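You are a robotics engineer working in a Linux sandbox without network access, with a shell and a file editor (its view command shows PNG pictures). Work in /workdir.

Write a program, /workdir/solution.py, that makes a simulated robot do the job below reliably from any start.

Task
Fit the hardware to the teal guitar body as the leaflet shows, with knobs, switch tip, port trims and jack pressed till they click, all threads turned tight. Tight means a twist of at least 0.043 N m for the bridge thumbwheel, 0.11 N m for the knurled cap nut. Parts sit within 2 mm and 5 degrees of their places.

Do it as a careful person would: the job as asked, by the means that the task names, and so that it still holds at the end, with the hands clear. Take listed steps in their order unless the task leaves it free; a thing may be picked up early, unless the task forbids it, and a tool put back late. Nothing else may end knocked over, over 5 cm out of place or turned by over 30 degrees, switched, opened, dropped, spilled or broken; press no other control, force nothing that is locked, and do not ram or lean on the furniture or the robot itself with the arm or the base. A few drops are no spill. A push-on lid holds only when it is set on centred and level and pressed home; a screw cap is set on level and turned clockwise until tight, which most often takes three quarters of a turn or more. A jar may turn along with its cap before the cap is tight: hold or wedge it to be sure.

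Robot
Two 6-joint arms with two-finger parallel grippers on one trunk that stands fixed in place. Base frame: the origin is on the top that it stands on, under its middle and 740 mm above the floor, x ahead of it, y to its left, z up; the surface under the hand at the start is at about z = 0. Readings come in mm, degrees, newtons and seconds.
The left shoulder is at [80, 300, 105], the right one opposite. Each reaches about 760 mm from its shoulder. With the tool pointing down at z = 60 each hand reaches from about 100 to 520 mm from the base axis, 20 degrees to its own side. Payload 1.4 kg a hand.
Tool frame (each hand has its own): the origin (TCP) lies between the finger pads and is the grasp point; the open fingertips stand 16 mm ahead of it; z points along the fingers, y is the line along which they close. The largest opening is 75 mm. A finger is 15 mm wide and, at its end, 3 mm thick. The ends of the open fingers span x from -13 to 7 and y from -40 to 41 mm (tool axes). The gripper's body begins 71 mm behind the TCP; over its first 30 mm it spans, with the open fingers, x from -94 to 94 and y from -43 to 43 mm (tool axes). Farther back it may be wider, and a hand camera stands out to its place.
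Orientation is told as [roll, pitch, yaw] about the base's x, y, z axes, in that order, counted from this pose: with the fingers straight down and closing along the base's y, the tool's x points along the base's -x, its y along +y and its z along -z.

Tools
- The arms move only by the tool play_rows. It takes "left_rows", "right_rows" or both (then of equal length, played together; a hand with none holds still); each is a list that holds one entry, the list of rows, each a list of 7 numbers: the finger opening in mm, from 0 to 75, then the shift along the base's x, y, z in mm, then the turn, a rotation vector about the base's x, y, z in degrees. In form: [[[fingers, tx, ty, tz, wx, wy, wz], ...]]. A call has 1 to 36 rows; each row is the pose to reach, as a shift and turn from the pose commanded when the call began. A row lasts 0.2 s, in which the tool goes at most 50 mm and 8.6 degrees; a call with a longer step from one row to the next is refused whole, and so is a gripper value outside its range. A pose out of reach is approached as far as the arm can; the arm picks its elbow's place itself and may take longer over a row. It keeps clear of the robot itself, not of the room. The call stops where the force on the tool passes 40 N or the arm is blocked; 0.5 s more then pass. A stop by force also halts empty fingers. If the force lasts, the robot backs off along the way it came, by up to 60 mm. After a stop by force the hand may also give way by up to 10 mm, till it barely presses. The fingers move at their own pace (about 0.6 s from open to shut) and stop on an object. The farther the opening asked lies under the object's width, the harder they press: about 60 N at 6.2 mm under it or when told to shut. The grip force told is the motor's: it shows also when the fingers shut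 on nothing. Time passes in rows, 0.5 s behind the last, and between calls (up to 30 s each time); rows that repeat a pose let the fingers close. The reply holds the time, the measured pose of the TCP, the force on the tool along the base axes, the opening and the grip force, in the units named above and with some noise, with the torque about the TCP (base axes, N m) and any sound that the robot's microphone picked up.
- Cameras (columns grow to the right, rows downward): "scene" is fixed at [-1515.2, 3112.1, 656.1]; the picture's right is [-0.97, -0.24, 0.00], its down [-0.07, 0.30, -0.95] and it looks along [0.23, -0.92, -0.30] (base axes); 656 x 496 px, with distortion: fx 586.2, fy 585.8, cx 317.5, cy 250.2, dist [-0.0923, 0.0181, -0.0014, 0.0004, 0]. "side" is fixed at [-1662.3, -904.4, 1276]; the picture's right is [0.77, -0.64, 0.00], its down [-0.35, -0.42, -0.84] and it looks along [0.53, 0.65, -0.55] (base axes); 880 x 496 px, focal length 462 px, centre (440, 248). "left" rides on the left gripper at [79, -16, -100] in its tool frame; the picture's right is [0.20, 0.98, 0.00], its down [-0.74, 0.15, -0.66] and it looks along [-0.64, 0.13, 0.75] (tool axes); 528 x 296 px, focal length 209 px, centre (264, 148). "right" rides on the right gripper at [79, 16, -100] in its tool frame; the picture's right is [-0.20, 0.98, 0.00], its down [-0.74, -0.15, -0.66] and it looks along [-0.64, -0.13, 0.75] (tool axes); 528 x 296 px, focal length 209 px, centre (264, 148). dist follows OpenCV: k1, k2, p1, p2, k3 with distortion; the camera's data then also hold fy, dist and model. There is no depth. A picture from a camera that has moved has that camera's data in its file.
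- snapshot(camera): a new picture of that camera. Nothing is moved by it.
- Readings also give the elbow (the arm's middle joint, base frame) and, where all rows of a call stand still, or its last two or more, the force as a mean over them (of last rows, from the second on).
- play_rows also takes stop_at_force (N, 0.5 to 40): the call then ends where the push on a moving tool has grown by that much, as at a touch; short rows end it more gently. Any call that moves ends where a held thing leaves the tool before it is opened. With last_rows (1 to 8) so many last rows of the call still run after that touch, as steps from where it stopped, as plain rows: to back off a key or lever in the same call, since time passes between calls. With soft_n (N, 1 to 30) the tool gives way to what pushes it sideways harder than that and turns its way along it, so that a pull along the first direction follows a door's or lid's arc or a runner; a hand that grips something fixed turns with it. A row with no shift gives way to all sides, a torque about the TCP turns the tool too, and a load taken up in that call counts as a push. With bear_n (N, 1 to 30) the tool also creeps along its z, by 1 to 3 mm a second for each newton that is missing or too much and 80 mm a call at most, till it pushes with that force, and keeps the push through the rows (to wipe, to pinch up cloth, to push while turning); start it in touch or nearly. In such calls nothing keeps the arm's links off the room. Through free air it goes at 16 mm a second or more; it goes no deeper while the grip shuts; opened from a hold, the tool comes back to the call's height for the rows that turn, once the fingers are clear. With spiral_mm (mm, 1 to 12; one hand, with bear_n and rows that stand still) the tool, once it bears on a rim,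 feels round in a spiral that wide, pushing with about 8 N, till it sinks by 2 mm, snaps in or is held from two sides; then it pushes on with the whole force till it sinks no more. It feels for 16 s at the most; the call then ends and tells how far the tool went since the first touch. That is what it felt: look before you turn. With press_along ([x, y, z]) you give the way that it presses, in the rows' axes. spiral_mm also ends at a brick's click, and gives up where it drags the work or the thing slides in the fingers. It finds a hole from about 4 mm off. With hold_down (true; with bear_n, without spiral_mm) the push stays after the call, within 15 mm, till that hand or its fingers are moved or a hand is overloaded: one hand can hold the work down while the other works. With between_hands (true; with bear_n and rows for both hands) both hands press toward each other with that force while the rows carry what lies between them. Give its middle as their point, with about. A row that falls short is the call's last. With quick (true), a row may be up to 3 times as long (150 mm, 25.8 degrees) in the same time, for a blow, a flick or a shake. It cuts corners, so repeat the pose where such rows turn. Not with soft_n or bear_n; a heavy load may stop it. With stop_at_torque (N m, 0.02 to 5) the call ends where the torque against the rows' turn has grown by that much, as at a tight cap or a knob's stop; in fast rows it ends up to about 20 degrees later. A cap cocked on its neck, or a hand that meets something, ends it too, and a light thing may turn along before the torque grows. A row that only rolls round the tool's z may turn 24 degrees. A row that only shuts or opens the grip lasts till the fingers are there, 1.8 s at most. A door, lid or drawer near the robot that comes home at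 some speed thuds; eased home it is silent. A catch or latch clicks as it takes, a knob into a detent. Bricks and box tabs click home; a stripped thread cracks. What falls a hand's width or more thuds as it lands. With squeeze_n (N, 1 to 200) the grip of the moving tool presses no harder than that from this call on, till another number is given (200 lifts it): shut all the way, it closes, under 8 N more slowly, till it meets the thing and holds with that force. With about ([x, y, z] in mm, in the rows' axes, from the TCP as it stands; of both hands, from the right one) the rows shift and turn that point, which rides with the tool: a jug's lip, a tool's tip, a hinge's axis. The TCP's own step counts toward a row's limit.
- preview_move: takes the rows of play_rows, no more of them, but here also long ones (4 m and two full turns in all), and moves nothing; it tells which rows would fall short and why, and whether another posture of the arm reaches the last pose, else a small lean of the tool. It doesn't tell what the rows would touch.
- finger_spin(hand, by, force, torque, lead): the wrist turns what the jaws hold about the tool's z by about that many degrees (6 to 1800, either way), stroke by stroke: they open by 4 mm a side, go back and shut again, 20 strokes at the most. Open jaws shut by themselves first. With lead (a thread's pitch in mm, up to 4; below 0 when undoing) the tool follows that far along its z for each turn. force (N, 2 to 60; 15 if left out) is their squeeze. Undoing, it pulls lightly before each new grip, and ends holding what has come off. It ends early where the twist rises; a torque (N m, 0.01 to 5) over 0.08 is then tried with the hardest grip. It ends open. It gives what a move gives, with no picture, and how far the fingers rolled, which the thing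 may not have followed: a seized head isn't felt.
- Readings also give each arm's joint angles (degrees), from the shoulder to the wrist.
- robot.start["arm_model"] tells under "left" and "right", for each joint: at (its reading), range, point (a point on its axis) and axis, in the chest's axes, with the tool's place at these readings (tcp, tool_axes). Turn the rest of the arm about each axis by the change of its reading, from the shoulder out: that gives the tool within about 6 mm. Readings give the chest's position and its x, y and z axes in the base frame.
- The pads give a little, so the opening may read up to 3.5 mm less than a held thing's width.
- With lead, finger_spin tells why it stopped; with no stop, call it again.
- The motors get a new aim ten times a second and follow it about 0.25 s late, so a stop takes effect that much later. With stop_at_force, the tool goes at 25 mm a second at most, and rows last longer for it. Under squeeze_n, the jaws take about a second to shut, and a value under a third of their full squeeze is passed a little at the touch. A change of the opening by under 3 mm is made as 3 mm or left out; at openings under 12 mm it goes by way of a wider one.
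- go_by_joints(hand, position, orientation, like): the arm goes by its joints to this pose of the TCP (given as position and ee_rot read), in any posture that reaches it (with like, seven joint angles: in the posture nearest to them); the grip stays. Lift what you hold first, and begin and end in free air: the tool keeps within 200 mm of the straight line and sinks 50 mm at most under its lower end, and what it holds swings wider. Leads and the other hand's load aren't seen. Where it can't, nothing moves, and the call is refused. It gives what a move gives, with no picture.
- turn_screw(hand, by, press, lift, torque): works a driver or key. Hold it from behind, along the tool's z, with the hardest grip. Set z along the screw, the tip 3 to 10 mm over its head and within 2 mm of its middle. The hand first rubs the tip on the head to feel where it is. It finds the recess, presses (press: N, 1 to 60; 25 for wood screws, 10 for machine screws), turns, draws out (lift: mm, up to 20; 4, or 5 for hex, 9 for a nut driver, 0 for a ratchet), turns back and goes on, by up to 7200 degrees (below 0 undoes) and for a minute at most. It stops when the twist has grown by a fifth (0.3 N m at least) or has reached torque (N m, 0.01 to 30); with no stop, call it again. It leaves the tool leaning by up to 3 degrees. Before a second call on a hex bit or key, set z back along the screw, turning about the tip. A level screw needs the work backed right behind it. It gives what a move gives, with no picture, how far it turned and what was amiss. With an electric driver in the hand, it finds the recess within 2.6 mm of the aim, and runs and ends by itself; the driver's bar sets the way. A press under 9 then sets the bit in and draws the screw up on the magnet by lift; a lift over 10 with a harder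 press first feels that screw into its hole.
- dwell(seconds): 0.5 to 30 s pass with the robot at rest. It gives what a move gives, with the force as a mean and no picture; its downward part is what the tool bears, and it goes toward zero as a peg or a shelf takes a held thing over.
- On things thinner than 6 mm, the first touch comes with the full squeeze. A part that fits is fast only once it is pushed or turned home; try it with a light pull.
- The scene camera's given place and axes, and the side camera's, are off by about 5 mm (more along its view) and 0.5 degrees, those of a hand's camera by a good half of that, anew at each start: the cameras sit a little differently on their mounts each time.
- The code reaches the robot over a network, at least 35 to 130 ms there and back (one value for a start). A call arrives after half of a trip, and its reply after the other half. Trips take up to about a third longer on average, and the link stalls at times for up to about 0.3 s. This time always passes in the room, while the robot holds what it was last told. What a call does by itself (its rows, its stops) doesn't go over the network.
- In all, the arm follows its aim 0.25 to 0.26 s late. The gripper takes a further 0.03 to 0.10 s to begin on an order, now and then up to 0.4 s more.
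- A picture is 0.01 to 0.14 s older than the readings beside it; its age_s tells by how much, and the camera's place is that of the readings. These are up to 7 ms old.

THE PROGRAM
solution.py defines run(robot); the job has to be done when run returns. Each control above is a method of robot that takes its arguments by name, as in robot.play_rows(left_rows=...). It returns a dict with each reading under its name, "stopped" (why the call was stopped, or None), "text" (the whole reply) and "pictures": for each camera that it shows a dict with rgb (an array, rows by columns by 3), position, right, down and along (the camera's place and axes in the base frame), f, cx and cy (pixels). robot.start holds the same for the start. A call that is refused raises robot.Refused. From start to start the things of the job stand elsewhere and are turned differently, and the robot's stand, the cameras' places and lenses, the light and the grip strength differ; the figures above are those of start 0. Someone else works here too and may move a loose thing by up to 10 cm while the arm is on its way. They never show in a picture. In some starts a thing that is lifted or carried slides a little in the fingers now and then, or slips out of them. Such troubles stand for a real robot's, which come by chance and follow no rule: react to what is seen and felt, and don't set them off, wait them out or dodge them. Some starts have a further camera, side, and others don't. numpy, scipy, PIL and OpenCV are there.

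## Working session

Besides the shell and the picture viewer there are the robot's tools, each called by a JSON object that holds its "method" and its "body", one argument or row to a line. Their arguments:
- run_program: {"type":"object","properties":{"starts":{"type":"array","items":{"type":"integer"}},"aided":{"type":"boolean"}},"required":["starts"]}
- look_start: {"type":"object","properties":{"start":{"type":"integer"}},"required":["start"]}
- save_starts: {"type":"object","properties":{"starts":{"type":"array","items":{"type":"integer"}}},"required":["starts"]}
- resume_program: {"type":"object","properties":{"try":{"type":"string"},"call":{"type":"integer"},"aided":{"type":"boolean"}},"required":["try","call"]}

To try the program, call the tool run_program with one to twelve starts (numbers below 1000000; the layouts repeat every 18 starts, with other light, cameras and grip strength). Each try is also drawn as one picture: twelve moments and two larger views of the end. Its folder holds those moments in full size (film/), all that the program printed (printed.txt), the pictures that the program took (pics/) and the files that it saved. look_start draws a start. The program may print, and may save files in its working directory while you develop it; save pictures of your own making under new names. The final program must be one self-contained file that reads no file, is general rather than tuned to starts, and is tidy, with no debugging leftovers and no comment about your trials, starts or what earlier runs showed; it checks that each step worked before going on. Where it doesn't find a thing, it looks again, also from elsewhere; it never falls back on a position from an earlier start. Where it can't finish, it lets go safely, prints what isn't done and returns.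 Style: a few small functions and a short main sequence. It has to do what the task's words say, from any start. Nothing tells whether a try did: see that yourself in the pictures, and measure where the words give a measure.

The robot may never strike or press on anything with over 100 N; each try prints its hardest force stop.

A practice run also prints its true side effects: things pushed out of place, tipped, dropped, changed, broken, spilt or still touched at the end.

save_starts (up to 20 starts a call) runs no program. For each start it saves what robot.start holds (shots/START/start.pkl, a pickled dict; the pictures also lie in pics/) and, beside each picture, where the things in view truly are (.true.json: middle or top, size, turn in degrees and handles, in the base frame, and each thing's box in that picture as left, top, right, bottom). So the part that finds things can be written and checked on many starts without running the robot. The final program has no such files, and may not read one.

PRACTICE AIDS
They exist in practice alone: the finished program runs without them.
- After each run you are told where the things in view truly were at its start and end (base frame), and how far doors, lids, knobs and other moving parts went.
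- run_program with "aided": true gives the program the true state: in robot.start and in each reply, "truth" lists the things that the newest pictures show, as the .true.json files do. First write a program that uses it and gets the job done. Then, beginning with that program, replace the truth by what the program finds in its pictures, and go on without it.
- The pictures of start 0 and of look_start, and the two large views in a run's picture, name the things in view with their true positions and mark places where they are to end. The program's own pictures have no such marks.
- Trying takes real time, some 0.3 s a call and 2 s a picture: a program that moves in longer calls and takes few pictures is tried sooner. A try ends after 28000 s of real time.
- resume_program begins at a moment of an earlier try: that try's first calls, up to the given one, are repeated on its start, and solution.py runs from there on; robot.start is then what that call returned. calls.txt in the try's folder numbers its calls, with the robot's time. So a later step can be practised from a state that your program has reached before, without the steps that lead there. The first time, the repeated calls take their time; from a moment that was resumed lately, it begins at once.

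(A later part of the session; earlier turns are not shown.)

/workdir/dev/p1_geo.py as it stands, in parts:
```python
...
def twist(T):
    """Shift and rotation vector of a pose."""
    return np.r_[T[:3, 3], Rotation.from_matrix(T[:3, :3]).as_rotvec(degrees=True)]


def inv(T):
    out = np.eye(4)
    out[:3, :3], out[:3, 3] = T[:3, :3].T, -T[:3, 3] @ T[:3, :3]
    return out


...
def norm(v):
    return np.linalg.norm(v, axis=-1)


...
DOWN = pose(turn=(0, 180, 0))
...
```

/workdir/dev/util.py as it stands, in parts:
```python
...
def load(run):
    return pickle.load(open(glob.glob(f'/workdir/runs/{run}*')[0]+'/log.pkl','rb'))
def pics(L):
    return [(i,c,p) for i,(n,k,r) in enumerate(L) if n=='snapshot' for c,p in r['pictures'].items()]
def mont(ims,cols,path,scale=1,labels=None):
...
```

View /workdir/tmp/a.png

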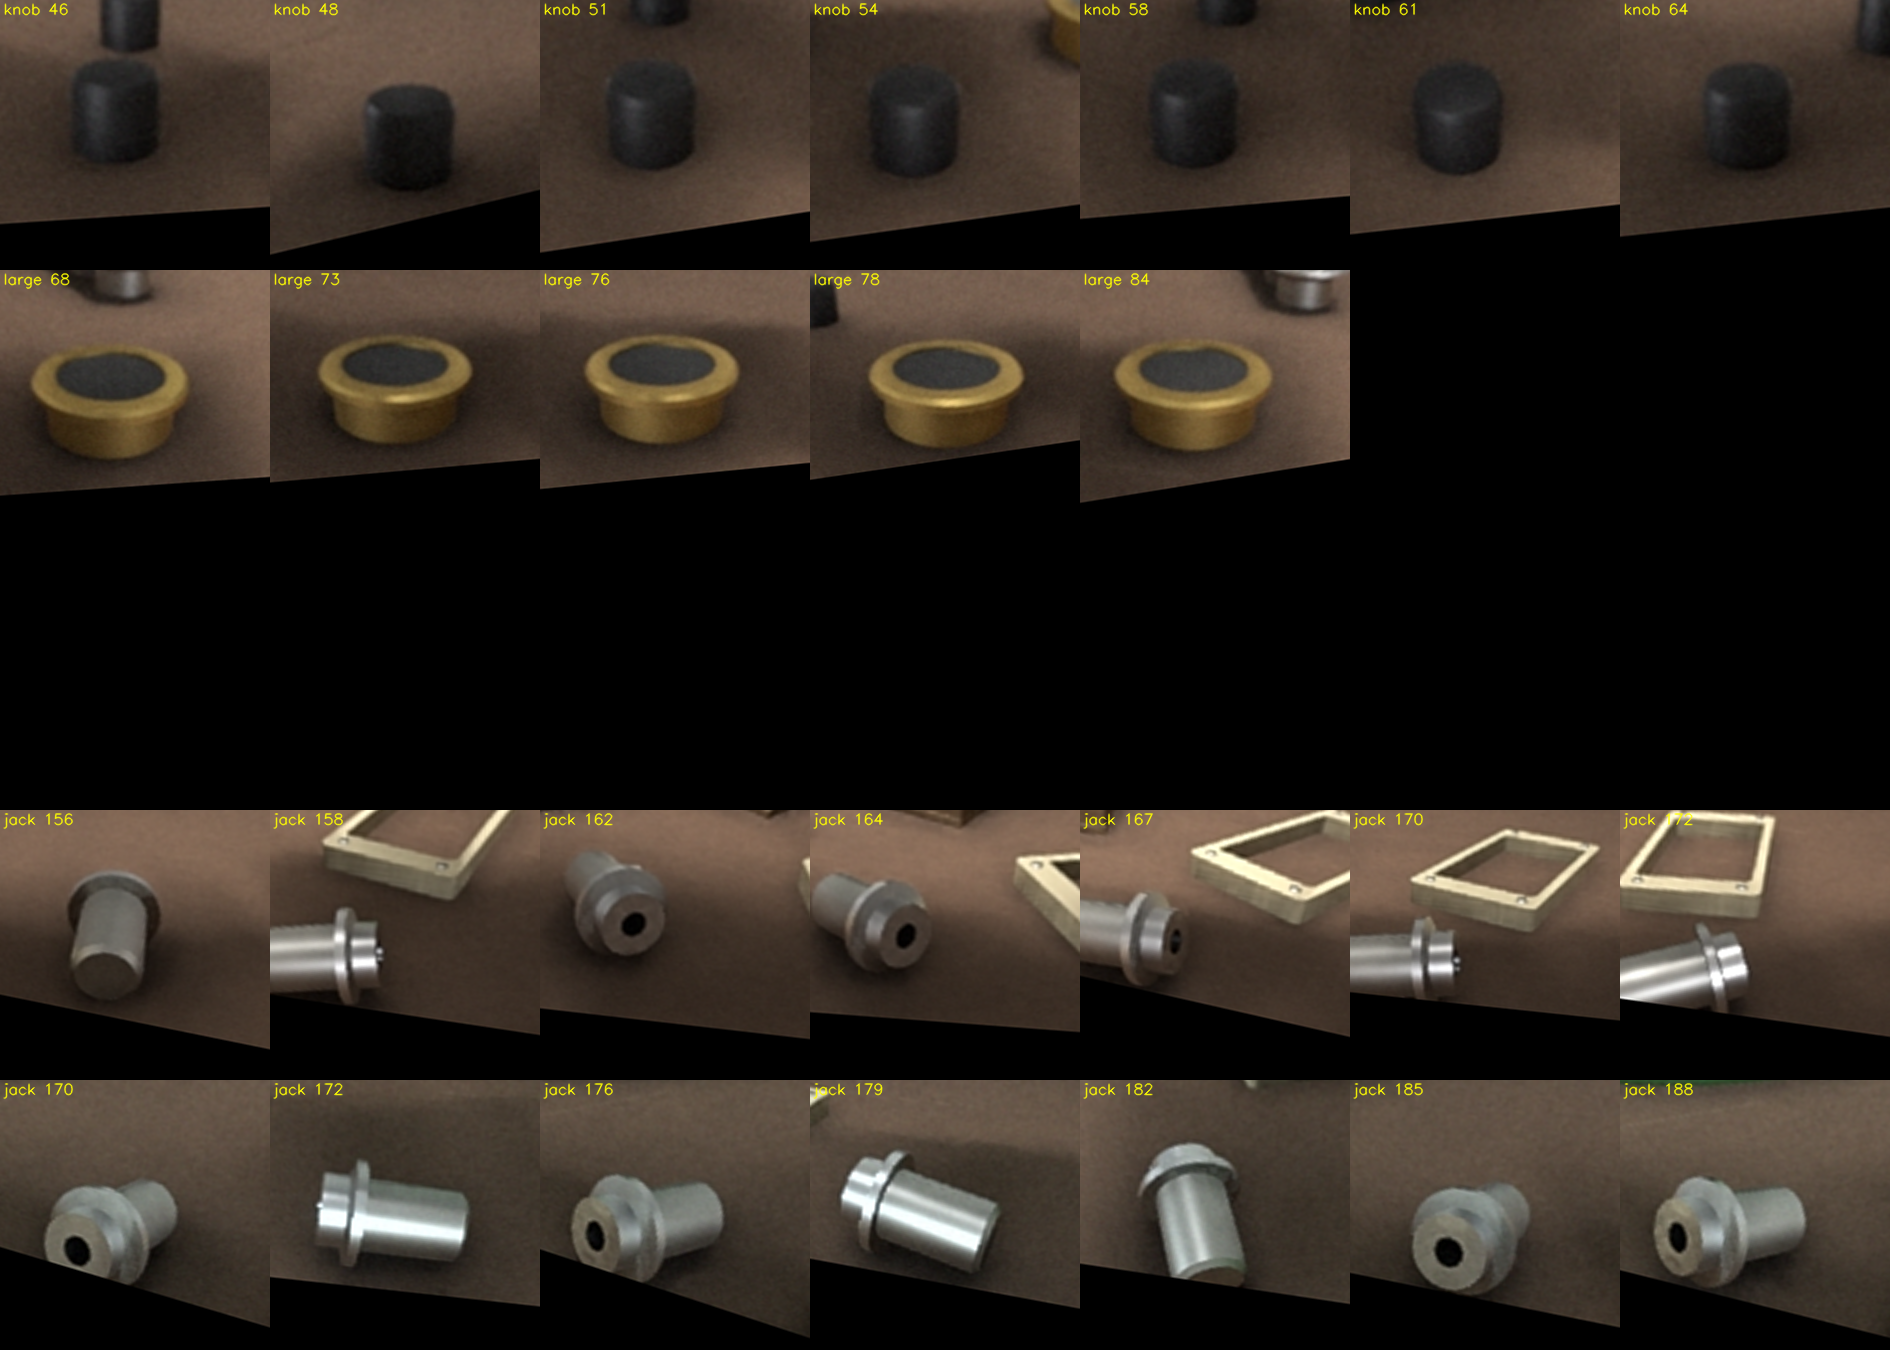

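View /workdir/runs/006_start2/film.png

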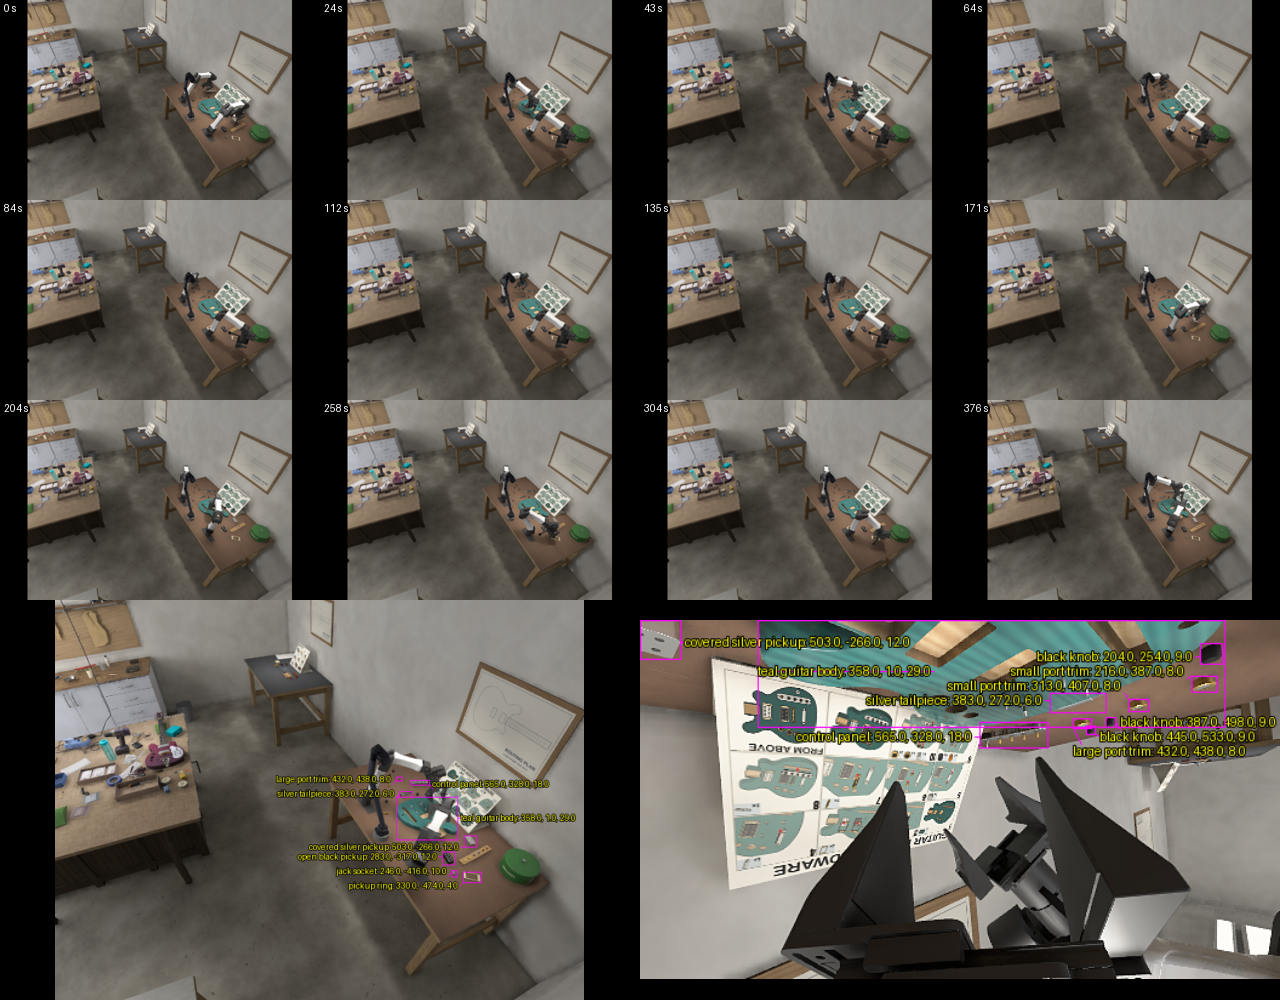

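```bash
cd /workdir && cat dev/ba0.py | head -80; cat dev/ba3.py; cat dev/t_fingers.py
```

```text
import sys; sys.path.insert(0,'/workdir/dev')
from util import *
from scipy.spatial.transform import Rotation as Rot
from scipy.optimize import least_squares
np.set_printoptions(precision=2,suppress=True,linewidth=200)
def circle(x,y,r,n):
    a=np.arange(n)*2*np.pi/n; N=np.c_[np.cos(a),np.sin(a)]
    return np.array([x,y])+r*N,N
def rrect(x,y,hx,hy,n1,n2,m=5):
    P=[];N=[]
    for s in(1,-1):
        for t in np.linspace(-1,1,n1): P.append([x+t*(hx-m),y+s*hy]);N.append([0,s])
        for t in np.linspace(-1,1,n2): P.append([x+s*hx,y+t*(hy-m)]);N.append([s,0])
    return np.array(P),np.array(N,float)
def body(m):
    L=[rrect(*m[0:4],20,10),rrect(*m[4:8],20,10),rrect(*m[8:12],5,40),circle(*m[12:15],24),circle(*m[15:18],30),circle(*m[18:21],24),circle(*m[21:24],16)]
    P=np.vstack([l[0] for l in L]);N=np.vstack([l[1] for l in L])
    return np.c_[P,np.zeros(len(P))],np.c_[N,np.zeros(len(P))],np.concatenate([[i]*len(l[0]) for i,l in enumerate(L)])
M0=np.array([-9,2,36,20, -9,-84,36,20, -107,48,13,75, 109,71,12, 101,31,16, 89,-13,12, -145,62,7.])
def teal(c):
    c=c.astype(np.float32); return np.clip(((c[...,1]+c[...,2])/2-c[...,0])/(c.sum(-1)/3+10)/0.25,0,1)
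def search(img,uv,n,reach):
    s=np.arange(-reach-2,reach+2.01,0.5); t=np.c_[-n[:,1],n[:,0]]
    pr=0
    for k in(-.7,0,.7):
        q=(uv[:,None]+s[None,:,None]*n[:,None]+k*t[:,None]-0.5).astype(np.float32)
        pr=pr+cv2.remap(img,q[...,0],q[...,1],cv2.INTER_CUBIC,borderMode=cv2.BORDER_REPLICATE)/3
    g=np.linalg.norm(pr[:,2:]-pr[:,:-2],axis=2)[:,3:-3]
    T=teal(pr); inner=pr[:,:-8]
    warm=np.clip((inner[...,0]-inner[...,2])/(inner.sum(-1)/3+10)/0.15,0,1)
    sc=np.sqrt(g)*T[:,8:]*warm*np.exp(-0.5*(s[4:-4]/reach)**2)
    pk=(g[:,1:-1]>=g[:,2:])&(g[:,1:-1]>=g[:,:-2]); sc=sc[:,1:-1]*pk
    k=sc.argmax(1); i=np.arange(len(k)); a,b,c=g[i,k],g[i,k+1],g[i,k+2]
    d=s[5:-5][k]+0.25*(a-c)/np.minimum(a-2*b+c,-1e-6)
    return d,sc[i,k]>1.2
def upd(cam,d): return cam[0]+d[:3],Rot.from_rotvec(d[3:],degrees=True).as_matrix()@cam[1]
def measure(p,cam,m,reach):
    P,N,g=body(m); uv,z=proj(p,P,cam); T=np.c_[-N[:,1],N[:,0],N[:,2]]
    t=proj(p,P+0.1*T,cam)[0]-uv; t/=np.linalg.norm(t,axis=1)[:,None]; n=np.c_[t[:,1],-t[:,0]]
    n*=np.sign(((proj(p,P+0.1*N,cam)[0]-uv)*n).sum(1))[:,None]
    vis=np.nonzero((z>20)&(uv[:,0]>4)&(uv[:,0]<524)&(uv[:,1]>4)&(uv[:,1]<292))[0]
    if len(vis)==0: return vis,np.zeros((0,2)),np.zeros((0,2))
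    d,ok=search(p['f32'],uv[vis],n[vis],reach)
    return vis[ok],(uv[vis]+d[:,None]*n[vis])[ok],n[vis][ok]
def fitcam(p,cam,m,reaches):
    P=body(m)[0]; c0=cam
    for reach in reaches:
        i,q,n=measure(p,cam,m,reach)
        def res(d): return np.r_[((proj(p,P[i],upd(cam,d))[0]-q)*n).sum(1),d[:3]/20,d[3:]/4]
        r=least_squares(res,np.zeros(6),loss='cauchy',f_scale=max(reach/6,0.3)); cam=upd(cam,r.x)
    return cam,i,q,n,r.fun[:-6]
if __name__=='__main__':
    V=[]
    for run,by in(('005_start13',-299),('005_start2',1),('005_start6',301)):
        L=load(run)
        for i,c,p in pics(L):
            p=dict(p); p['f32']=p['rgb'].astype(np.float32); p.update(run=run,hand=c,i=i,org=np.array([358,by,45.]),read=L[i-1][2])
            t,R=cam_of(p); R=Rot.from_matrix(R).as_matrix(); p['cam0']=(t-p['org'],R); cam=p['cam0']
            o=ortho(p,0,-200,200,-200,200,2,cam); T=teal(o); o=o.astype(np.float32)
            W=np.clip((o[...,0]-o[...,2])/(o.sum(-1)/3+10)/0.15,0,1)
            best=None
            for sc in(0.94,1,1.06,1.12):
                K=np.zeros((160,160),np.float32); P,N,g=body(M0)
                for s,v in((4,-1),(-4,1)):
                    q=np.round(80-(P+s*N)[:,:2]/sc/2).astype(int).clip(0,159); np.add.at(K,(q[:,0],q[:,1]),v)
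                C=cv2.matchTemplate(W,np.maximum(K,0),cv2.TM_CCORR)+cv2.matchTemplate(T,np.maximum(-K,0),cv2.TM_CCORR)-cv2.matchTemplate(T,np.maximum(K,0),cv2.TM_CCORR)
                k=np.unravel_index(C.argmax(),C.shape)
                if best is None or C.max()>best[0]: best=(C.max(),sc,k)
            _,sc,k=best; off=np.r_[(20-np.array(k))*2,0]
            cam=((cam[0]-off)*sc,cam[1])
            p['cam'],idx,q,n,r=fitcam(p,cam,M0,[10,7,5,3,3])
            p['n']=(abs(r)<1.5).sum(); p['groups']=len(set(body(M0)[2][idx[abs(r)<1.5]]))
            V.append(p)
    V=[p for p in V if p['n']>60 and p['groups']>=3]; print(len(V))
    m=M0.copy()
    for it in range(8):
        H=np.zeros((24,24));b=np.zeros(24);ob=[]
        for p in V:
            p['cam'],i,q,n,r=fitcam(p,p['cam'],m,[3 if it<4 else 2])
            def res(x): return ((proj(p,body(m+x[6:])[0][i],upd(p['cam'],x[:6]))[0]-q)*n).sum(1)
import sys; sys.path.insert(0,'/workdir/dev')
from ba0 import *
V,m=pickle.load(open('/workdir/tmp/ba0.pkl','rb'))
for p in V: p['f32']=p['rgb'].astype(np.float32)
G=body(m)[2]
def pj(p,X,cam,k):
    c=(X-cam[0])@cam[1]; u=c[:,:2]/c[:,2:]; u=u*(1+k[3]/100*(u**2).sum(1,keepdims=True))
    return u*p['f']*(1+k[0]/100)+[p['cx']+k[1],p['cy']+k[2]]
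keys=sorted(set((p['run'],p['hand']) for p in V)); NP=24+7+5*4
y=np.zeros(NP)
for p in V:
    i,q,n=measure(p,p['cam'],m,2); P,N,g=body(m)
    out=np.sign(((proj(p,P[i]+0.1*N[i],p['cam'])[0]-proj(p,P[i],p['cam'])[0])*n).sum(1)); p['obs']=i,q,n
sg=np.r_[[1]*24,[3]*7,[2,3,3,2,1]*4]
for it in range(5):
    H=np.diag(0.1/sg**2);b=H@y;ob=[];st=[]
    for p in V:
        i,q,n=p['obs'];kk=31+5*keys.index((p['run'],p['hand']))
        def res(x):
            z=y+x[6:];X=body(m+z[:24])[0][i];X[:,2]=z[24:31][G[i]]
            return ((pj(p,X,upd(p['cam'],x[:6]),z[kk:kk+4])-q)*n).sum(1)+z[kk+4]
        r=res(np.zeros(NP+6)); J=np.zeros((len(r),NP+6))
        for k in list(range(37))+list(range(6+kk,11+kk)): J[:,k]=(res(np.eye(NP+6)[k]*1e-3)-r)/1e-3
        w=1/(1+(r/0.3)**2); A=J.T@(J*w[:,None]);A[:6,:6]+=np.eye(6)*1e-3; g=J.T@(w*r)
        Ai=np.linalg.inv(A[:6,:6]);S=A[6:,:6]@Ai; H=H+A[6:,6:]-S@A[:6,6:]; b=b+g[6:]-S@g[:6]; ob.append(r);st.append((Ai,A[:6,6:],g[:6]))
    d=-np.linalg.solve(H,b);y+=d
    for p,(Ai,B,g) in zip(V,st): p['cam']=upd(p['cam'],-Ai@(g+B@d))
    print(np.median(abs(np.concatenate(ob))))
print(m+y[:24],'\nz',y[24:31]);print(keys);print(y[31:].reshape(4,5))
ims=[]
for p in V[::12][:12]:
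    im=cv2.resize(p['rgb'][:200],None,fx=1.2,fy=1.2); i,q,n=p['obs']; r=((proj(p,body(m)[0][i],p['cam'])[0]-q)*n).sum(1)
    ims.append(p['rgb'])
mont([cv2.resize(V[k]['rgb'][20:110,200:340],None,fx=5,fy=5,interpolation=cv2.INTER_NEAREST) for k in(3,40,80,120)],2,'/workdir/tmp/a.png')
import sys; sys.path.insert(0,'/workdir/dev')
from util import *
L=load('006_start9')
ims=[p['rgb'] for i,c,p in pics(L) if c=='left']
mont([ims[k] for k in (3,12,14,20,27,28)],3,'/workdir/tmp/a.png',1)
```

```bash
cd /workdir && python - <<'E'
import sys; sys.path.insert(0,'dev')
from util import *
ims=[];lab=[]
for run in ('006_start2','006_start9'):
    L=load(run)
    for i,c,p in pics(L):
        if L[i][1].get('tag')=='body': ims.append(p['rgb']);lab.append(f'{run[-1]} {i}')
print(len(ims))
mont(ims[::5][:12],3,'tmp/a.png',1,lab[::5])
E
```

```text
56
```

View /workdir/tmp/a.png

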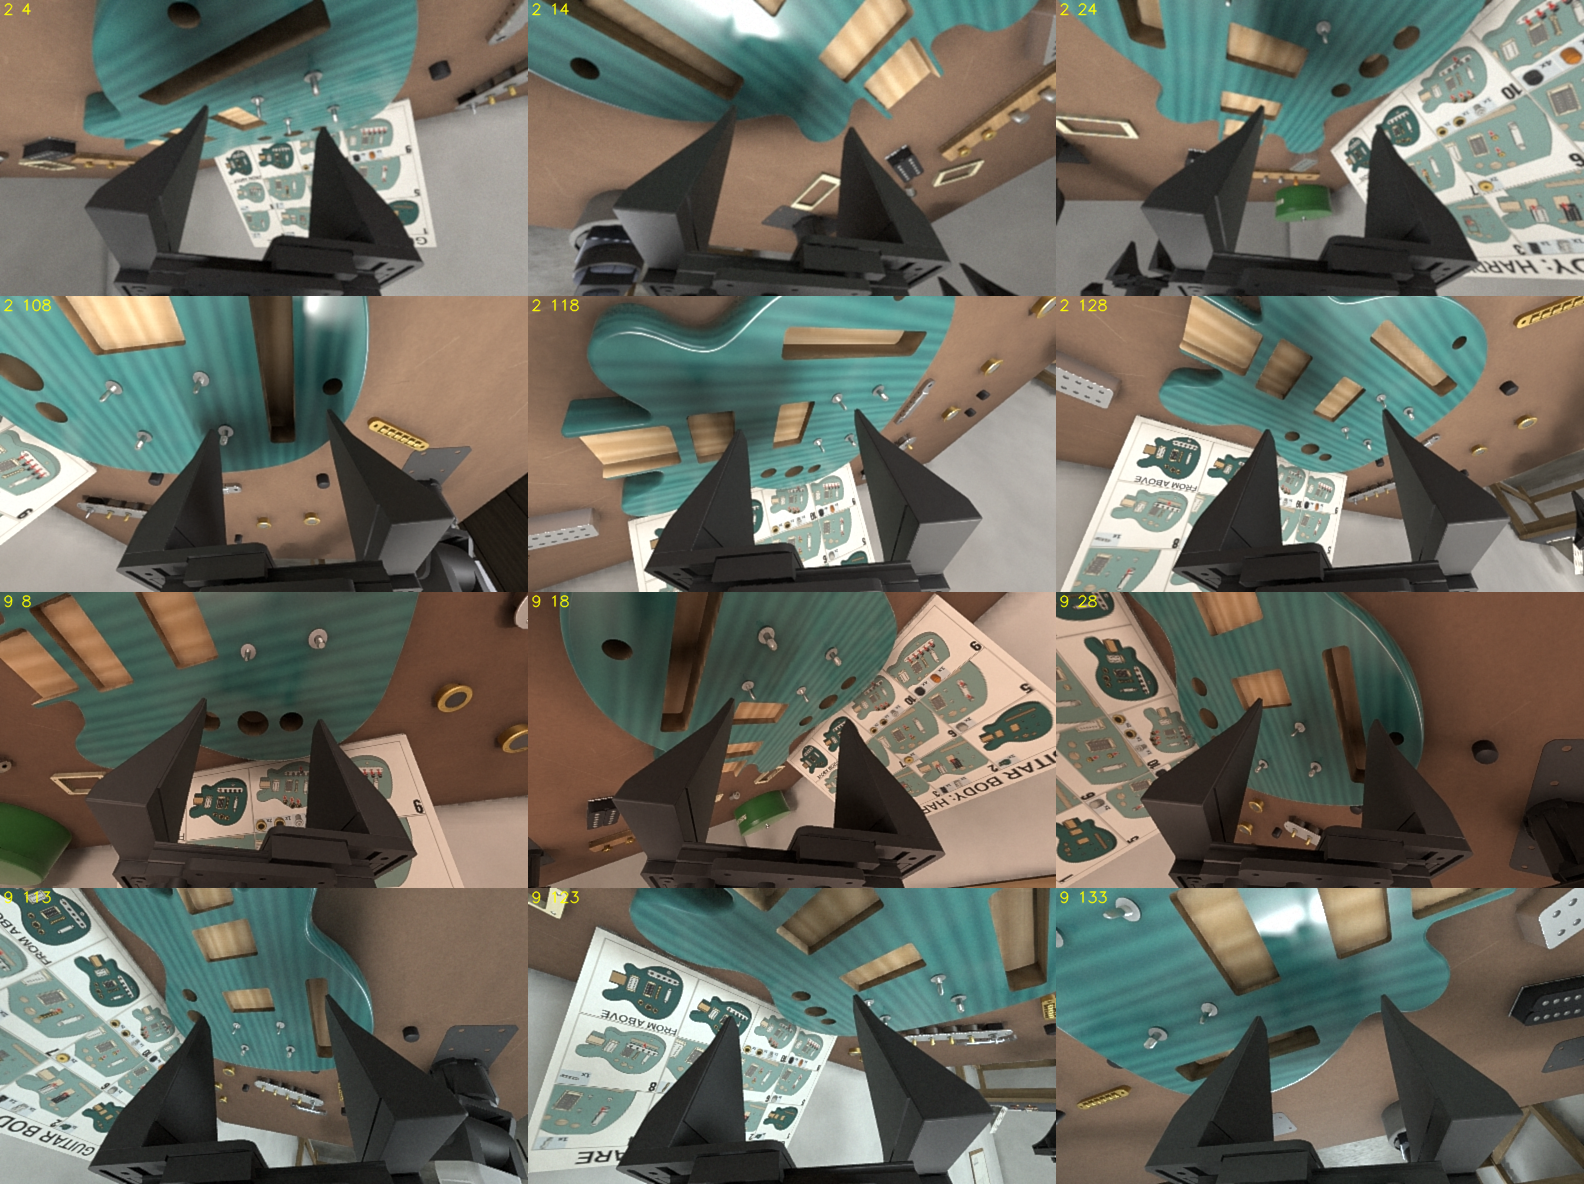

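```bash
cd /workdir && cat dev/ba2.py; sed -n 80,120p dev/ba0.py; cat runs/006_start2/calls.txt | head -8; python - <<'E'
import sys; sys.path.insert(0,'dev')
from util import *
L=load('006_start2')
print(L[1][2]['text']); print({k:v for k,v in L[1][2].items() if k not in('text','truth','pictures')})
print(L[4][0],{k:v for k,v in L[4][2].items() if k not in('truth','pictures')}); print({k:v for k,v in L[4][2]['pictures']['left'].items() if k!='rgb'})
E
```

```text
import sys; sys.path.insert(0,'/workdir/dev')
from ba1 import *
def rv(w):
    w=np.radians(w); return Rot.from_rotvec(w).as_matrix()
def fkb(h,q,dl=np.zeros(5)):
    n=len(q);R=np.tile(np.eye(3),(n,1,1));t=np.tile([60,300*SIDE[h],105.],(n,1))
    P=PT.astype(float).copy(); P[1:,0]+=dl[0];P[2:,2]+=dl[1];P[3:,0]+=dl[2];P[3:,2]+=dl[3];P[4:,2]+=dl[4]
    for j in range(6):
        Q=rv((q[:,j]-Q0[j])[:,None]*AX[j]); t=t+np.einsum('nij,nj->ni',R,P[j]-Q@P[j]);R=R@Q
    return R@(P[5]+[-44,0,-166.3])+t,R@R0
MT={h:mount(h)[0] for h in SIDE}
for run,h in sorted(set((p['run'],p['hand']) for p in V)):
    ps=[p for p in V if p['run']==run and p['hand']==h and p['rms']<0.2]
    L=load(run)
    cmd=[np.array(L[0][2][h+'_position']),rot_of(L[0][2][h+'_ee_rot'])];S={};qb=ik(h,*cmd)
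    for i,(n,k,r) in enumerate(L):
        if n=='play_rows' and h+'_rows' in k:
            for row in k[h+'_rows'][0]:
                c=[cmd[0]+row[1:4],rv(row[4:7])@cmd[1]]; qc=ik(h,*c); qb=np.clip(qb,qc-0.5,qc+0.5)
            cmd=c
        S[i]=(qc,(qc-qb)/0.5) if i>2 and 'qc' in dir() else None
    mt=MT[h];Rm=Rot.from_rotvec(mt[3:]).as_matrix()
    for p in ps:
        R=p['cam0'][1]@Rm.T; p['q']=ik(h,p['cam0'][0]+p['org']-R@mt[:3],R); p['tau']=torques(h,p['q'])
        p['W']=np.linalg.cholesky(np.linalg.inv(p['cov']*0.5**2+np.diag([.1]*3+[.02]*3)**2)).T
    q=np.array([p['q'] for p in ps]);tau=np.array([p['tau'] for p in ps]);W=np.array([p['W'] for p in ps])
    dr=np.array([S[p['i']][1] for p in ps]); lag=np.array([S[p['i']][0] for p in ps])-q
    ct0=np.array([p['cam'][0] for p in ps]);cR0=np.array([p['cam'][1] for p in ps]);org=ps[0]['org']
    print('==',run,h,len(ps),'lag*dir',np.mean(lag*dr,0),'sd',np.std(lag-dr*np.mean(lag*dr,0),0),'mean',lag.mean(0))
    for name,on in (('base',''),('dir','d'),('dir+sign','ds'),('dir+sign+len','dsl'),('dir+sign+tilt','dst'),('dir+sign+sin','dsn')):
        def errs(x):
            dq=x[:6]+x[6:12]*tau+x[25:31]*np.tanh(tau/0.2)*('s' in on)+x[31:37]*dr*('d' in on)+(x[42:48]*np.sin(np.radians(q-q.mean(0)))+x[48:54]*(np.cos(np.radians(q-q.mean(0)))-1))*('n' in on)
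            t,R=fkb(h,q+dq,x[37:42]*('l' in on))
            ct=t+R@(mt[:3]+x[12:15]);cR=R@rv(x[15:18])@Rm
            B=rv(x[21:24]*['t' in on,'t' in on,0])
            return np.c_[(ct-org-x[18:21])@B/(1+x[24])-ct0,Rot.from_matrix(B.T@cR@cR0.transpose(0,2,1)).as_rotvec(degrees=True)]
        sg=np.r_[[5]*6,[.5]*6,[5]*3,[.5]*3,30,30,30,1,1,1,0.03,[1]*6,[1]*6,[3]*5,[1]*12]
        def res(x):
            e=np.einsum('nij,nj->ni',W,errs(x)); s=np.sqrt((e**2).mean(1,keepdims=True)); return np.r_[(e/np.sqrt(1+s/2)).ravel(),x/sg]
        r=least_squares(res,np.zeros(54));x=r.x;e=errs(x)
        print(name,'cost',round(r.cost),'mad',1.48*np.median(abs(e),0), x[37:42] if 'l' in on else x[21:23] if 't' in on else x[42:] if 'n' in on else '')
        if on=='ds': print('    off',x[:6],'comp',x[6:12],'sign',x[25:31],'dir',x[31:37],'\n    mount',x[12:18],'body',x[18:21],'scale %.4f'%x[24])
            def res(x): return ((proj(p,body(m+x[6:])[0][i],upd(p['cam'],x[:6]))[0]-q)*n).sum(1)
            r=res(np.zeros(30)); J=np.array([(res(np.eye(30)[k]*1e-3)-r)/1e-3 for k in range(30)]).T
            w=1/(1+(r/0.4)**2); A=J.T@(J*w[:,None])+np.eye(30)*1e-3; g=J.T@(w*r)
            S=A[6:,:6]@np.linalg.inv(A[:6,:6]); H+=A[6:,6:]-S@A[:6,6:]; b+=g[6:]-S@g[:6]; ob.append(r)
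            p['cov']=np.linalg.inv(A[:6,:6]); p['rms']=np.median(abs(r))
        m=m-np.linalg.solve(H+np.eye(24)*1.0,b)
        print(it,np.median(abs(np.concatenate(ob))),m)
    for p in V: del p['f32']
    pickle.dump((V,m),open('/workdir/tmp/ba0.pkl','wb'))
1 2.4 s play_rows
2 3.6 s play_rows
3 6.2 s play_rows
4 6.3 s snapshot
5 8.9 s play_rows
6 9.0 s snapshot
7 11.8 s play_rows
8 11.9 s snapshot
time: 2.4
left_position: [398.8, 297.5, 125.3]
left_ee_rot: [-0.1, -0.2, 0.1]
left_ft_force: [-0.6, 0.0, 0.3]
left_moment: [0.01, 0.01, -0.03]
left_finger_gap: 74.9
left_grasp_force: 0.2
left_joint angles: [0.3, 24.8, 0.0, 74.2, 80.8, 89.9, 0.3]
left_elbow: [191.0, 298.9, 345.1]
right_position: [195.9, -558.8, 141.1]
right_ee_rot: [0.1, -9.9, -60.2]
right_ft_force: [-1.3, 3.4, -2.2]
right_moment: [0.03, 0.03, -0.09]
right_finger_gap: 74.9
right_grasp_force: 0.1
right_joint angles: [-62.3, 4.9, 0.0, 94.9, 70.3, 89.5, -2.0]
right_elbow: [80.1, -338.0, 367.8]
right joints allow a turn about the tool's z of: [120.0, -120.0]
chest position: [0.0, 0.1, 104.8]
chest axes: [[1.0, 0.0, 0.0], [0.0, 1.0, 0.0], [0.0, 0.0, 1.0]]
{'stopped': None, 'time': 2.4, 'left_position': [398.8, 297.5, 125.3], 'left_ee_rot': [-0.1, -0.2, 0.1], 'left_ft_force': [-0.6, 0.0, 0.3], 'left_moment': [0.01, 0.01, -0.03], 'left_finger_gap': 74.9, 'left_grasp_force': 0.2, 'left_joint angles': [0.3, 24.8, 0.0, 74.2, 80.8, 89.9, 0.3], 'left_elbow': [191.0, 298.9, 345.1], 'right_position': [195.9, -558.8, 141.1], 'right_ee_rot': [0.1, -9.9, -60.2], 'right_ft_force': [-1.3, 3.4, -2.2], 'right_moment': [0.03, 0.03, -0.09], 'right_finger_gap': 74.9, 'right_grasp_force': 0.1, 'right_joint angles': [-62.3, 4.9, 0.0, 94.9, 70.3, 89.5, -2.0], 'right_elbow': [80.1, -338.0, 367.8], "right joints allow a turn about the tool's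 z of": [120.0, -120.0], 'chest position': [0.0, 0.1, 104.8], 'chest axes': [[1.0, 0.0, 0.0], [0.0, 1.0, 0.0], [0.0, 0.0, 1.0]]}
snapshot {'stopped': None, 'text': 'taken', 'taken': ''}
{'position': array([153.6, 138. , 128.9]), 'right': array([0.4924, 0.8642, 0.1031]), 'down': array([ 0.1361, -0.1936,  0.9716]), 'along': array([ 0.8596, -0.4644, -0.213 ]), 'f': 208.7, 'cx': 264.0, 'cy': 148.0, 'age_s': 0.045}
```

```bash
cd /workdir && cat > dev/layouts.py <<'E'
import json,glob,pickle,numpy as np
SHORT={'open black pickup':'black','covered silver pickup':'silver','pickup ring':'ring','gold bridge':'bridge','silver tailpiece':'tailpiece','control panel':'panel','black knob':'knob','bridge thumbwheel':'wheel','knurled cap nut':'nut','amber switch tip':'tip','jack socket':'jack','large port trim':'large','small port trim':'small','teal guitar body':'body'}
def layout(s):
    T=[]
    ls=[json.load(open(f))['things'] for f in sorted(glob.glob(f'/workdir/shots/{s}/pics/*.true.json'))]
    for f in glob.glob(f'/workdir/runs/00[3-6]_start{s}/log.pkl'):
        ls+=[r['truth'] for n,k,r in pickle.load(open(f,'rb')) if 'truth' in r]
    for l in ls:
        for t in l:
            t=dict(t); t['k']=SHORT.get(t['name'],t['name'])
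            if 'centre' in t and not any(u['k']==t['k'] and np.linalg.norm(np.subtract(u['centre'],t['centre']))<5 for u in T): T.append(t)
    return T
if __name__=='__main__':
    A={s:layout(s) for s in range(18)}
    pickle.dump(A,open('/workdir/tmp/layouts.pkl','wb'))
    for s,T in A.items():
        n=sum(t['k'] in SHORT.values() for t in T)
        print(s,n,' '.join(f"{t['k'][:4]}({t['centre'][0]:.0f},{t['centre'][1]:.0f}"+(f",{t['yaw']:.0f})" if t['k'] not in('knob','large','small','nut','tip') else ')') for t in T if t['k'] in SHORT.values() and t['k'] not in('nut',)))
    print(set(t['k'] for T in A.values() for t in T))
E
python dev/layouts.py
```

```text
Traceback (most recent call last):
  File "/workdir/dev/layouts.py", line 14, in <module>
    A={s:layout(s) for s in range(18)}
         ~~~~~~^^^
  File "/workdir/dev/layouts.py", line 7, in layout
    ls+=[r['truth'] for n,k,r in pickle.load(open(f,'rb')) if 'truth' in r]
                        ^^^^^
ValueError: too many values to unpack (expected 3)
```

```bash
cd /workdir && sed -i 's/00\[3-6\]_start/00[4-6]_start/' dev/layouts.py && python dev/layouts.py
```

```text
0 12 blac(153,-444,109) silv(405,-410,73) ring(280,-615,174) ring(548,-402,-38) tail(409,131,-75) pane(301,213,19) knob(402,300) tip(406,-491) larg(432,372) body(358,-99,-90)
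1 16 blac(245,-358,2) silv(395,-387,159) ring(96,-457,33) ring(448,-609,-15) brid(142,134,-58) tail(427,125,-77) pane(511,212,9) knob(439,414) knob(552,320) whee(265,-505,-90) whee(305,-505,-90) tip(425,-505) jack(549,-417,-13) smal(485,300)
2 21 blac(283,-317,170) silv(503,-266,168) ring(152,-230,96) ring(330,-474,-129) brid(124,168,-122) tail(383,272,90) pane(565,328,-21) knob(445,533) knob(459,231) knob(387,498) whee(359,-374,-86) whee(399,-371,-86) tip(519,-362) jack(246,-416,71) larg(432,438) body(358,1,-90) knob(204,254) smal(313,407) smal(216,387)
3 16 blac(160,-724,75) silv(392,-541,-177) ring(196,-561,-118) ring(559,-597,-76) brid(291,-92,90) tail(133,73,129) pane(363,-23,5) knob(285,168) knob(415,193) knob(112,-19) knob(483,6) whee(265,-705,-90) whee(305,-705,-90) jack(222,-655,-70)
4 16 blac(126,13,39) silv(419,-82,-20) ring(334,-302,64) ring(564,-87,-49) brid(291,486,-60) tail(322,593,-85) pane(383,758,28) knob(463,601) knob(123,553) knob(427,497) knob(508,450) tip(401,-177) jack(423,-269,-16) smal(182,461) larg(555,616)
5 12 blac(646,-126,42) silv(129,-44,44) ring(311,-80,-32) ring(435,-126,-126) brid(553,472,-92) tail(547,641,76) pane(405,458,-5) knob(482,528) tip(367,-236) jack(448,-316,-32) larg(161,551) body(358,201,-90)
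6 21 blac(442,55,-175) silv(103,-54,-79) ring(60,140,-89) ring(234,-210,50) brid(374,675,3) tail(445,562,-52) pane(558,806,-11) knob(303,531) knob(339,595) tip(451,-42) jack(561,-6,159) larg(244,749) smal(484,640) body(358,301,-90) smal(588,593) knob(89,477) knob(433,780) whee(292,-34,-93) whee(332,-36,-93)
7 12 blac(446,18,89) silv(601,-97,-70) ring(300,-225,8) ring(127,57,80) brid(177,517,77) tail(532,643,29) pane(383,575,40) knob(527,548) tip(432,-88) smal(535,781) body(358,301,-90)
8 13 blac(78,-455,-148) silv(257,-608,-97) ring(325,-809,-132) ring(450,-547,44) brid(352,235,102) tail(525,113,89) pane(436,-79,-1) knob(513,50) knob(477,166) jack(551,-669,150) larg(419,66) smal(186,-59) body(358,-299,-90)
9 21 blac(186,-159,-8) silv(291,-142,-152) ring(366,-254,-89) ring(528,-178,169) brid(233,401,2) tail(323,521,75) pane(358,415,155) knob(229,498) knob(486,431) knob(283,311) tip(336,-325) jack(452,-267,-37) smal(501,348) larg(586,443) smal(608,531) body(358,101,-90) knob(139,209) whee(178,-347,-82) whee(217,-341,-82)
10 16 blac(418,-553,82) silv(321,-558,-9) ring(75,-517,15) ring(581,-598,-8) brid(458,1,173) tail(353,-32,-142) pane(180,-6,169) knob(442,213) knob(449,-84) knob(75,-124) knob(495,72) whee(194,-718,-101) whee(233,-725,-101) jack(256,-656,-157)
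11 13 blac(142,-584,3) silv(407,-580,-81) ring(415,-817,-41) ring(339,-648,90) brid(239,34,150) tail(350,47,91) pane(375,168,-82) knob(533,143) knob(516,-61) jack(334,-539,-32) larg(387,-68) smal(517,67) body(358,-299,-90)
12 16 blac(58,-494,-22) silv(280,-833,-5) ring(290,-537,-98) ring(143,-698,5) brid(62,-157,142) tail(120,79,-1) pane(463,233,171) knob(380,62) knob(227,249) knob(402,2) knob(443,89) whee(284,-705,-88) whee(324,-704,-88) tip(444,-700)
13 21 blac(475,-547,179) silv(399,-631,-110) ring(61,-502,-58) ring(652,-567,62) tail(352,230,-140) pane(361,-46,2) knob(494,-55) jack(381,-542,-51) larg(539,124) smal(442,221) body(358,-299,-90) brid(148,90,-20) knob(216,98) knob(146,-103) knob(96,-106) smal(355,87) whee(319,-772,-65) tip(428,-722) whee(282,-789,-65)
14 16 blac(127,-154,39) silv(392,-398,-113) ring(285,-183,-165) ring(407,-162,-97) brid(557,416,135) tail(346,320,91) pane(374,405,4) knob(464,454) knob(399,547) knob(526,351) tip(425,-305) smal(383,631) larg(293,497) smal(394,495)
15 16 blac(134,-23,101) silv(289,-289,-88) ring(374,-68,-13) ring(471,-88,-93) brid(363,547,-37) tail(449,442,97) pane(201,616,-109) knob(282,597) knob(438,675) knob(652,570) knob(291,503) tip(399,-200) jack(399,-293,-65) smal(445,541) larg(491,677)
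16 16 blac(205,-553,83) silv(119,-522,1) ring(399,-557,-148) ring(554,-614,-73) brid(344,-82,-88) tail(513,31,126) pane(323,-14,3) knob(78,-44) knob(616,157) knob(141,-88) knob(81,-128) whee(221,-706,-89) whee(261,-705,-89) jack(308,-814,13)
17 15 blac(330,-434,-22) silv(502,-148,-175) ring(207,-163,38) ring(326,-164,129) brid(287,489,134) tail(592,571,101) pane(385,368,-4) knob(418,309) knob(515,499) tip(418,-305) jack(478,-371,150) larg(268,586) smal(429,464)
{'black', 'jack', 'nut', 'panel', 'knob', 'ring', 'hardware leaflet', 'small', 'peg board', 'large', 'silver', 'lid', 'bridge', 'wheel', 'tip', 'biscuit tin', 'body', 'tailpiece'}
```

```bash
cd /workdir && sed -n 1,30p dev/ba1.py; cd dev && timeout 500 python ba2.py 2>&1 | grep -A9 '^==' | grep -v '^base\|^dir \|len\|sin' | cut -c1-220 | tail -32
```

```text
import sys; sys.path.insert(0,'/workdir/dev')
from ba0 import *
from kin0 import ik,SIDE,R0,rot_of
V,m=pickle.load(open('/workdir/tmp/ba0.pkl','rb'))
AX=np.array([[0,0,1],[0,1,0],[0,1,0],[0,1,0],[1,0,0],[0,0,1.]])
PT=np.array([[0,0,0],[20,0,0],[20,0,264],[265,0,324],[265,0,250],[265,0,250.]]);Q0=np.array([0,0,90,90,0,0.])
def fk(h,q):
    R=np.eye(3);t=np.array([60,300*SIDE[h],105.]);A=[];P=[];F=[]
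    for a,p,d in zip(AX,PT,q-Q0):
        A.append(R@a);P.append(R@p+t); Q=Rot.from_rotvec(a*d,degrees=True).as_matrix()
        t=t+R@(p-Q@p);R=R@Q;F.append((R,t))
    return R@[221,0,83.7]+t,R@R0,np.array(A),np.array(P),F
def torques(h,q):
    p,R,A,P,F=fk(h,q)
    C=[None,(1.47,[20,0,132]),(0.98,[140,0,315]),(0.47,[265,0,270]),(0.4,[265,0,225]),(0.7,[255,0,165])]
    tau=np.zeros(6)
    for k in range(1,6):
        c=F[k][0]@C[k][1]+F[k][1]
        for j in range(k+1): tau[j]+=A[j]@np.cross((c-P[j])/1000,[0,0,-9.81*C[k][0]])
    return tau
def mount(h):
    ps=[p for p in V if p['hand']==h]; out=[]
    for p in ps:
        R=rot_of(p['read'][h+'_ee_rot']);t=np.array(p['read'][h+'_position'])
        out.append(np.r_[R.T@(p['cam0'][0]+p['org']-t),Rot.from_matrix(R.T@p['cam0'][1]).as_rotvec()])
    out=np.array(out); return np.median(out,0),out.std(0)
if __name__=='__main__':
  for h in SIDE: print(h,*[x.round(4).tolist() for x in mount(h)])
  for run,h in sorted(set((p['run'],p['hand']) for p in V)):
    ps=[p for p in V if p['run']==run and p['hand']==h and p['rms']<0.2]
== 005_start13 right 36 lag*dir [0.04 0.1  0.1  0.11 0.16 0.19] sd [0.3  0.25 0.25 0.22 0.17 0.28] mean [ 0.03 -0.09  0.17 -0.11  0.   -0.03]
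dir+sign cost 161 mad [0.34 0.43 0.36 0.15 0.09 0.07] 
    off [-0.25 -0.58 -0.72 -0.57  0.92 -0.85] comp [ 0.    0.03  0.12  0.05 -0.99 -0.02] sign [-0.    0.18 -0.03  0.1   0.23 -0.33] dir [-0.08 -0.02 -0.    0.01 -0.08 -0.04] 
    mount [-2.58  0.06  0.45 -0.09  0.06 -0.  ] body [ 5.62 10.54 -4.88] scale -0.0123
dir+sign+tilt cost 129 mad [0.27 0.48 0.35 0.09 0.1  0.1 ] [0.02 0.81]
== 005_start2 left 32 lag*dir [0.   0.14 0.17 0.11 0.12 0.11] sd [0.19 0.29 0.39 0.3  0.13 0.21] mean [ 0.01 -0.2   0.22  0.02  0.01  0.01]
dir+sign cost 233 mad [0.86 0.66 0.58 0.09 0.21 0.14] 
    off [-0.27 -0.2   0.54  0.53  1.27  0.9 ] comp [ 0.    0.02  0.02 -0.04 -0.48 -0.01] sign [-0.   -0.01  0.02  0.24  0.12 -0.32] dir [-0.1  -0.03  0.01  0.   -0.08 -0.05] 
    mount [-1.27 -0.52 -2.42  0.16  0.02  0.01] body [-2.51  9.15 -6.13] scale -0.0161
dir+sign+tilt cost 171 mad [0.82 0.66 0.48 0.11 0.12 0.13] [0.11 0.7 ]
== 005_start2 right 33 lag*dir [0.03 0.05 0.03 0.06 0.1  0.14] sd [0.13 0.32 0.52 0.36 0.12 0.17] mean [-0.03  0.09 -0.06  0.   -0.02 -0.03]
dir+sign cost 892 mad [0.46 0.67 0.34 0.16 0.09 0.12] 
    off [-0.26 -0.08 -1.41 -3.9   0.25  3.27] comp [ 0.    0.03  0.11  0.1  -0.11  0.02] sign [ 0.   -0.   -0.06  0.01  0.23  0.47] dir [-0.09  0.01  0.01 -0.   -0.04 -0.04] 
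    mount [ 3.87 -2.67  1.    0.05  0.01  0.04] body [22.23  6.34 -7.87] scale -0.0136
dir+sign+tilt cost 878 mad [0.42 0.52 0.31 0.1  0.08 0.1 ] [-0.14 -0.18]
== 005_start6 left 36 lag*dir [ 0.08  0.02  0.06 -0.02  0.18  0.13] sd [0.36 0.29 0.33 0.26 0.3  0.44] mean [-0.02  0.05  0.01 -0.2  -0.01 -0.12]
dir+sign cost 183 mad [0.29 0.84 0.31 0.17 0.09 0.13] 
    off [ 0.44 -0.19 -0.4   1.93 -0.62  4.67] comp [-0.    0.03  0.01  0.04 -0.6  -0.01] sign [ 0.    0.11 -0.02  0.18  0.26 -0.11] dir [-0.03 -0.05 -0.01  0.    0.06 -0.02] 
    mount [-0.57 -3.79 -0.1  -0.22  0.06  0.04] body [-6.12  6.63 -3.71] scale -0.0135
dir+sign+tilt cost 154 mad [0.27 0.53 0.28 0.1  0.05 0.12] [-0.13  0.79]
```

```bash
cd /workdir/dev && python - <<'E'
exec(open('p1_geo.py').read())
import pickle
np.set_printoptions(precision=2,suppress=True,linewidth=200)
def read_pose(r,h):
    T=np.eye(4);T[:3,:3]=Rotation.from_euler('xyz',r[h+'_ee_rot'],degrees=True).as_matrix();T=T@DOWN;T[:3,3]=r[h+'_position'];return T
def cam(p):
    T=np.eye(4);T[:3,:3]=Rotation.from_matrix(np.array([p['right'],p['down'],p['along']]).T).as_matrix();T[:3,3]=p['position'];return T
for s in range(0,18,2):
    r=pickle.load(open(f'../shots/{s}/start.pkl','rb'))
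    print(s,*[twist(inv(read_pose(r,h))@cam(r['pictures'][h])) for h in('left','right')],r['pictures']['left']['f'],r['pictures']['right']['f'],r['chest position'], r['arm_model']['left'].keys() if s==0 else '')
print(r['arm_model']['left'])
from util import load
for run in('005_start2','005_start6','006_start9'):
    L=load(run)
    for h in('left','right'):
        M=[twist(inv(read_pose(L[i-1][2],h))@cam(r['pictures'][h])) for i,(n,k,r) in enumerate(L) if n=='snapshot' and h in r['pictures']]
        if M: print(run,h,np.median(M,0),np.std(M,0),'start',twist(inv(read_pose(L[0][2],h))@cam(L[0][2]['pictures'][h])))
E
```

```text
0 [  79.78  -16.4  -100.46  -34.3   -28.02   74.72] [  78.91   16.48 -100.82  -29.42  -36.23   96.78] 208.7 208.7 [0.1, 0.0, 105.0] dict_keys(['at', 'range', 'point', 'axis', 'slides', 'tcp', 'tool_axes'])
2 [  77.68  -17.04 -100.34  -34.32  -27.98   74.75] [  78.64   15.6  -100.69  -29.57  -36.17   96.86] 208.7 208.7 [0.0, 0.1, 104.8] 
4 [  79.86  -15.98 -100.63  -34.41  -27.84   74.69] [  78.68   16.51 -100.62  -29.59  -36.18   96.84] 208.7 208.7 [0.1, -0.0, 104.9] 
6 [  79.85  -15.95 -100.22  -34.34  -27.89   74.69] [  78.95   16.44 -100.66  -29.42  -36.18   96.79] 208.7 208.7 [0.1, 0.2, 105.1] 
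8 [  78.11  -17.31 -100.3   -34.33  -27.88   74.78] [  78.73   16.2  -100.63  -29.45  -36.16   96.85] 208.7 208.7 [-0.0, 0.1, 105.2] 
10 [  79.18  -15.71 -100.72  -34.31  -27.88   74.76] [  78.38   16.65 -100.36  -29.45  -36.16   96.92] 208.7 208.7 [-0.0, 0.1, 105.0] 
12 [  79.35  -16.71 -100.18  -34.37  -27.97   74.73] [  78.92   16.45 -100.38  -29.54  -36.21   96.9 ] 208.7 208.7 [-0.3, 0.0, 105.0] 
14 [  78.77  -15.53 -100.53  -34.39  -28.08   74.65] [  78.53   16.44 -100.22  -29.59  -36.26   96.78] 208.7 208.7 [-0.1, -0.2, 105.0] 
16 [  79.6   -15.41 -100.31  -34.31  -27.96   74.68] [  78.63   16.61 -100.74  -29.44  -36.25   96.77] 208.7 208.7 [-0.0, -0.0, 104.9] 
{'at': [0.27, 24.93, 0.0, 72.42, 82.74, 89.79, 0.36], 'range': [[-148.0, 173.0], [-88.0, 118.0], [0.0, 0.0], [2.0, 175.0], [-88.0, 88.0], [2.0, 178.0], [-118.0, 118.0]], 'point': [[60.0, 300.0, -40.9], [80.0, 299.9, 0.0], [80.0, 299.9, 0.0], [191.3, 299.4, 239.4], [442.0, 298.2, 267.6], [481.3, 298.0, 193.5], [441.8, 298.1, 158.3]], 'axis': [[0.0, 0.0, -1.0], [0.0046, 1.0, 0.0], [0.0, 0.0, 0.0], [0.0046, 1.0, 0.0], [0.0046, 1.0, 0.0], [1.0, -0.0046, -0.0017], [0.0017, 0.0036, 1.0]], 'slides': [False, False, False, False, False, False, False], 'tcp': [397.5, 297.6, 27.3], 'tool_axes': [[-1.0, -0.0017, 0.0017], [-0.0017, 1.0, -0.0036], [-0.0017, -0.0036, -1.0]]}
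005_start2 left [ 77.91 -15.94 -99.92 -34.32 -27.97  74.74] [0.53 0.63 0.23 0.04 0.05 0.03] start [  77.68  -17.04 -100.34  -34.32  -27.98   74.75]
005_start2 right [  78.75   16.15 -100.55  -29.51  -36.27   96.86] [0.26 0.24 0.16 0.04 0.05 0.03] start [  78.64   15.6  -100.69  -29.57  -36.17   96.86]
005_start6 left [  79.42  -15.68 -100.65  -34.29  -27.9    74.71] [0.45 0.69 0.23 0.06 0.06 0.05] start [  79.85  -15.95 -100.22  -34.34  -27.89   74.69]
006_start9 left [  79.01  -17.07 -100.51  -34.4   -27.98   74.69] [0.49 0.45 0.24 0.04 0.04 0.04] start [  79.16  -17.24 -100.58  -34.38  -27.96   74.68]
006_start9 right [  78.61   16.3  -100.48  -29.52  -36.26   96.8 ] [0.22 0.22 0.17 0.05 0.05 0.04] start [  79.1    16.1  -100.75  -29.57  -36.25   96.82]
```

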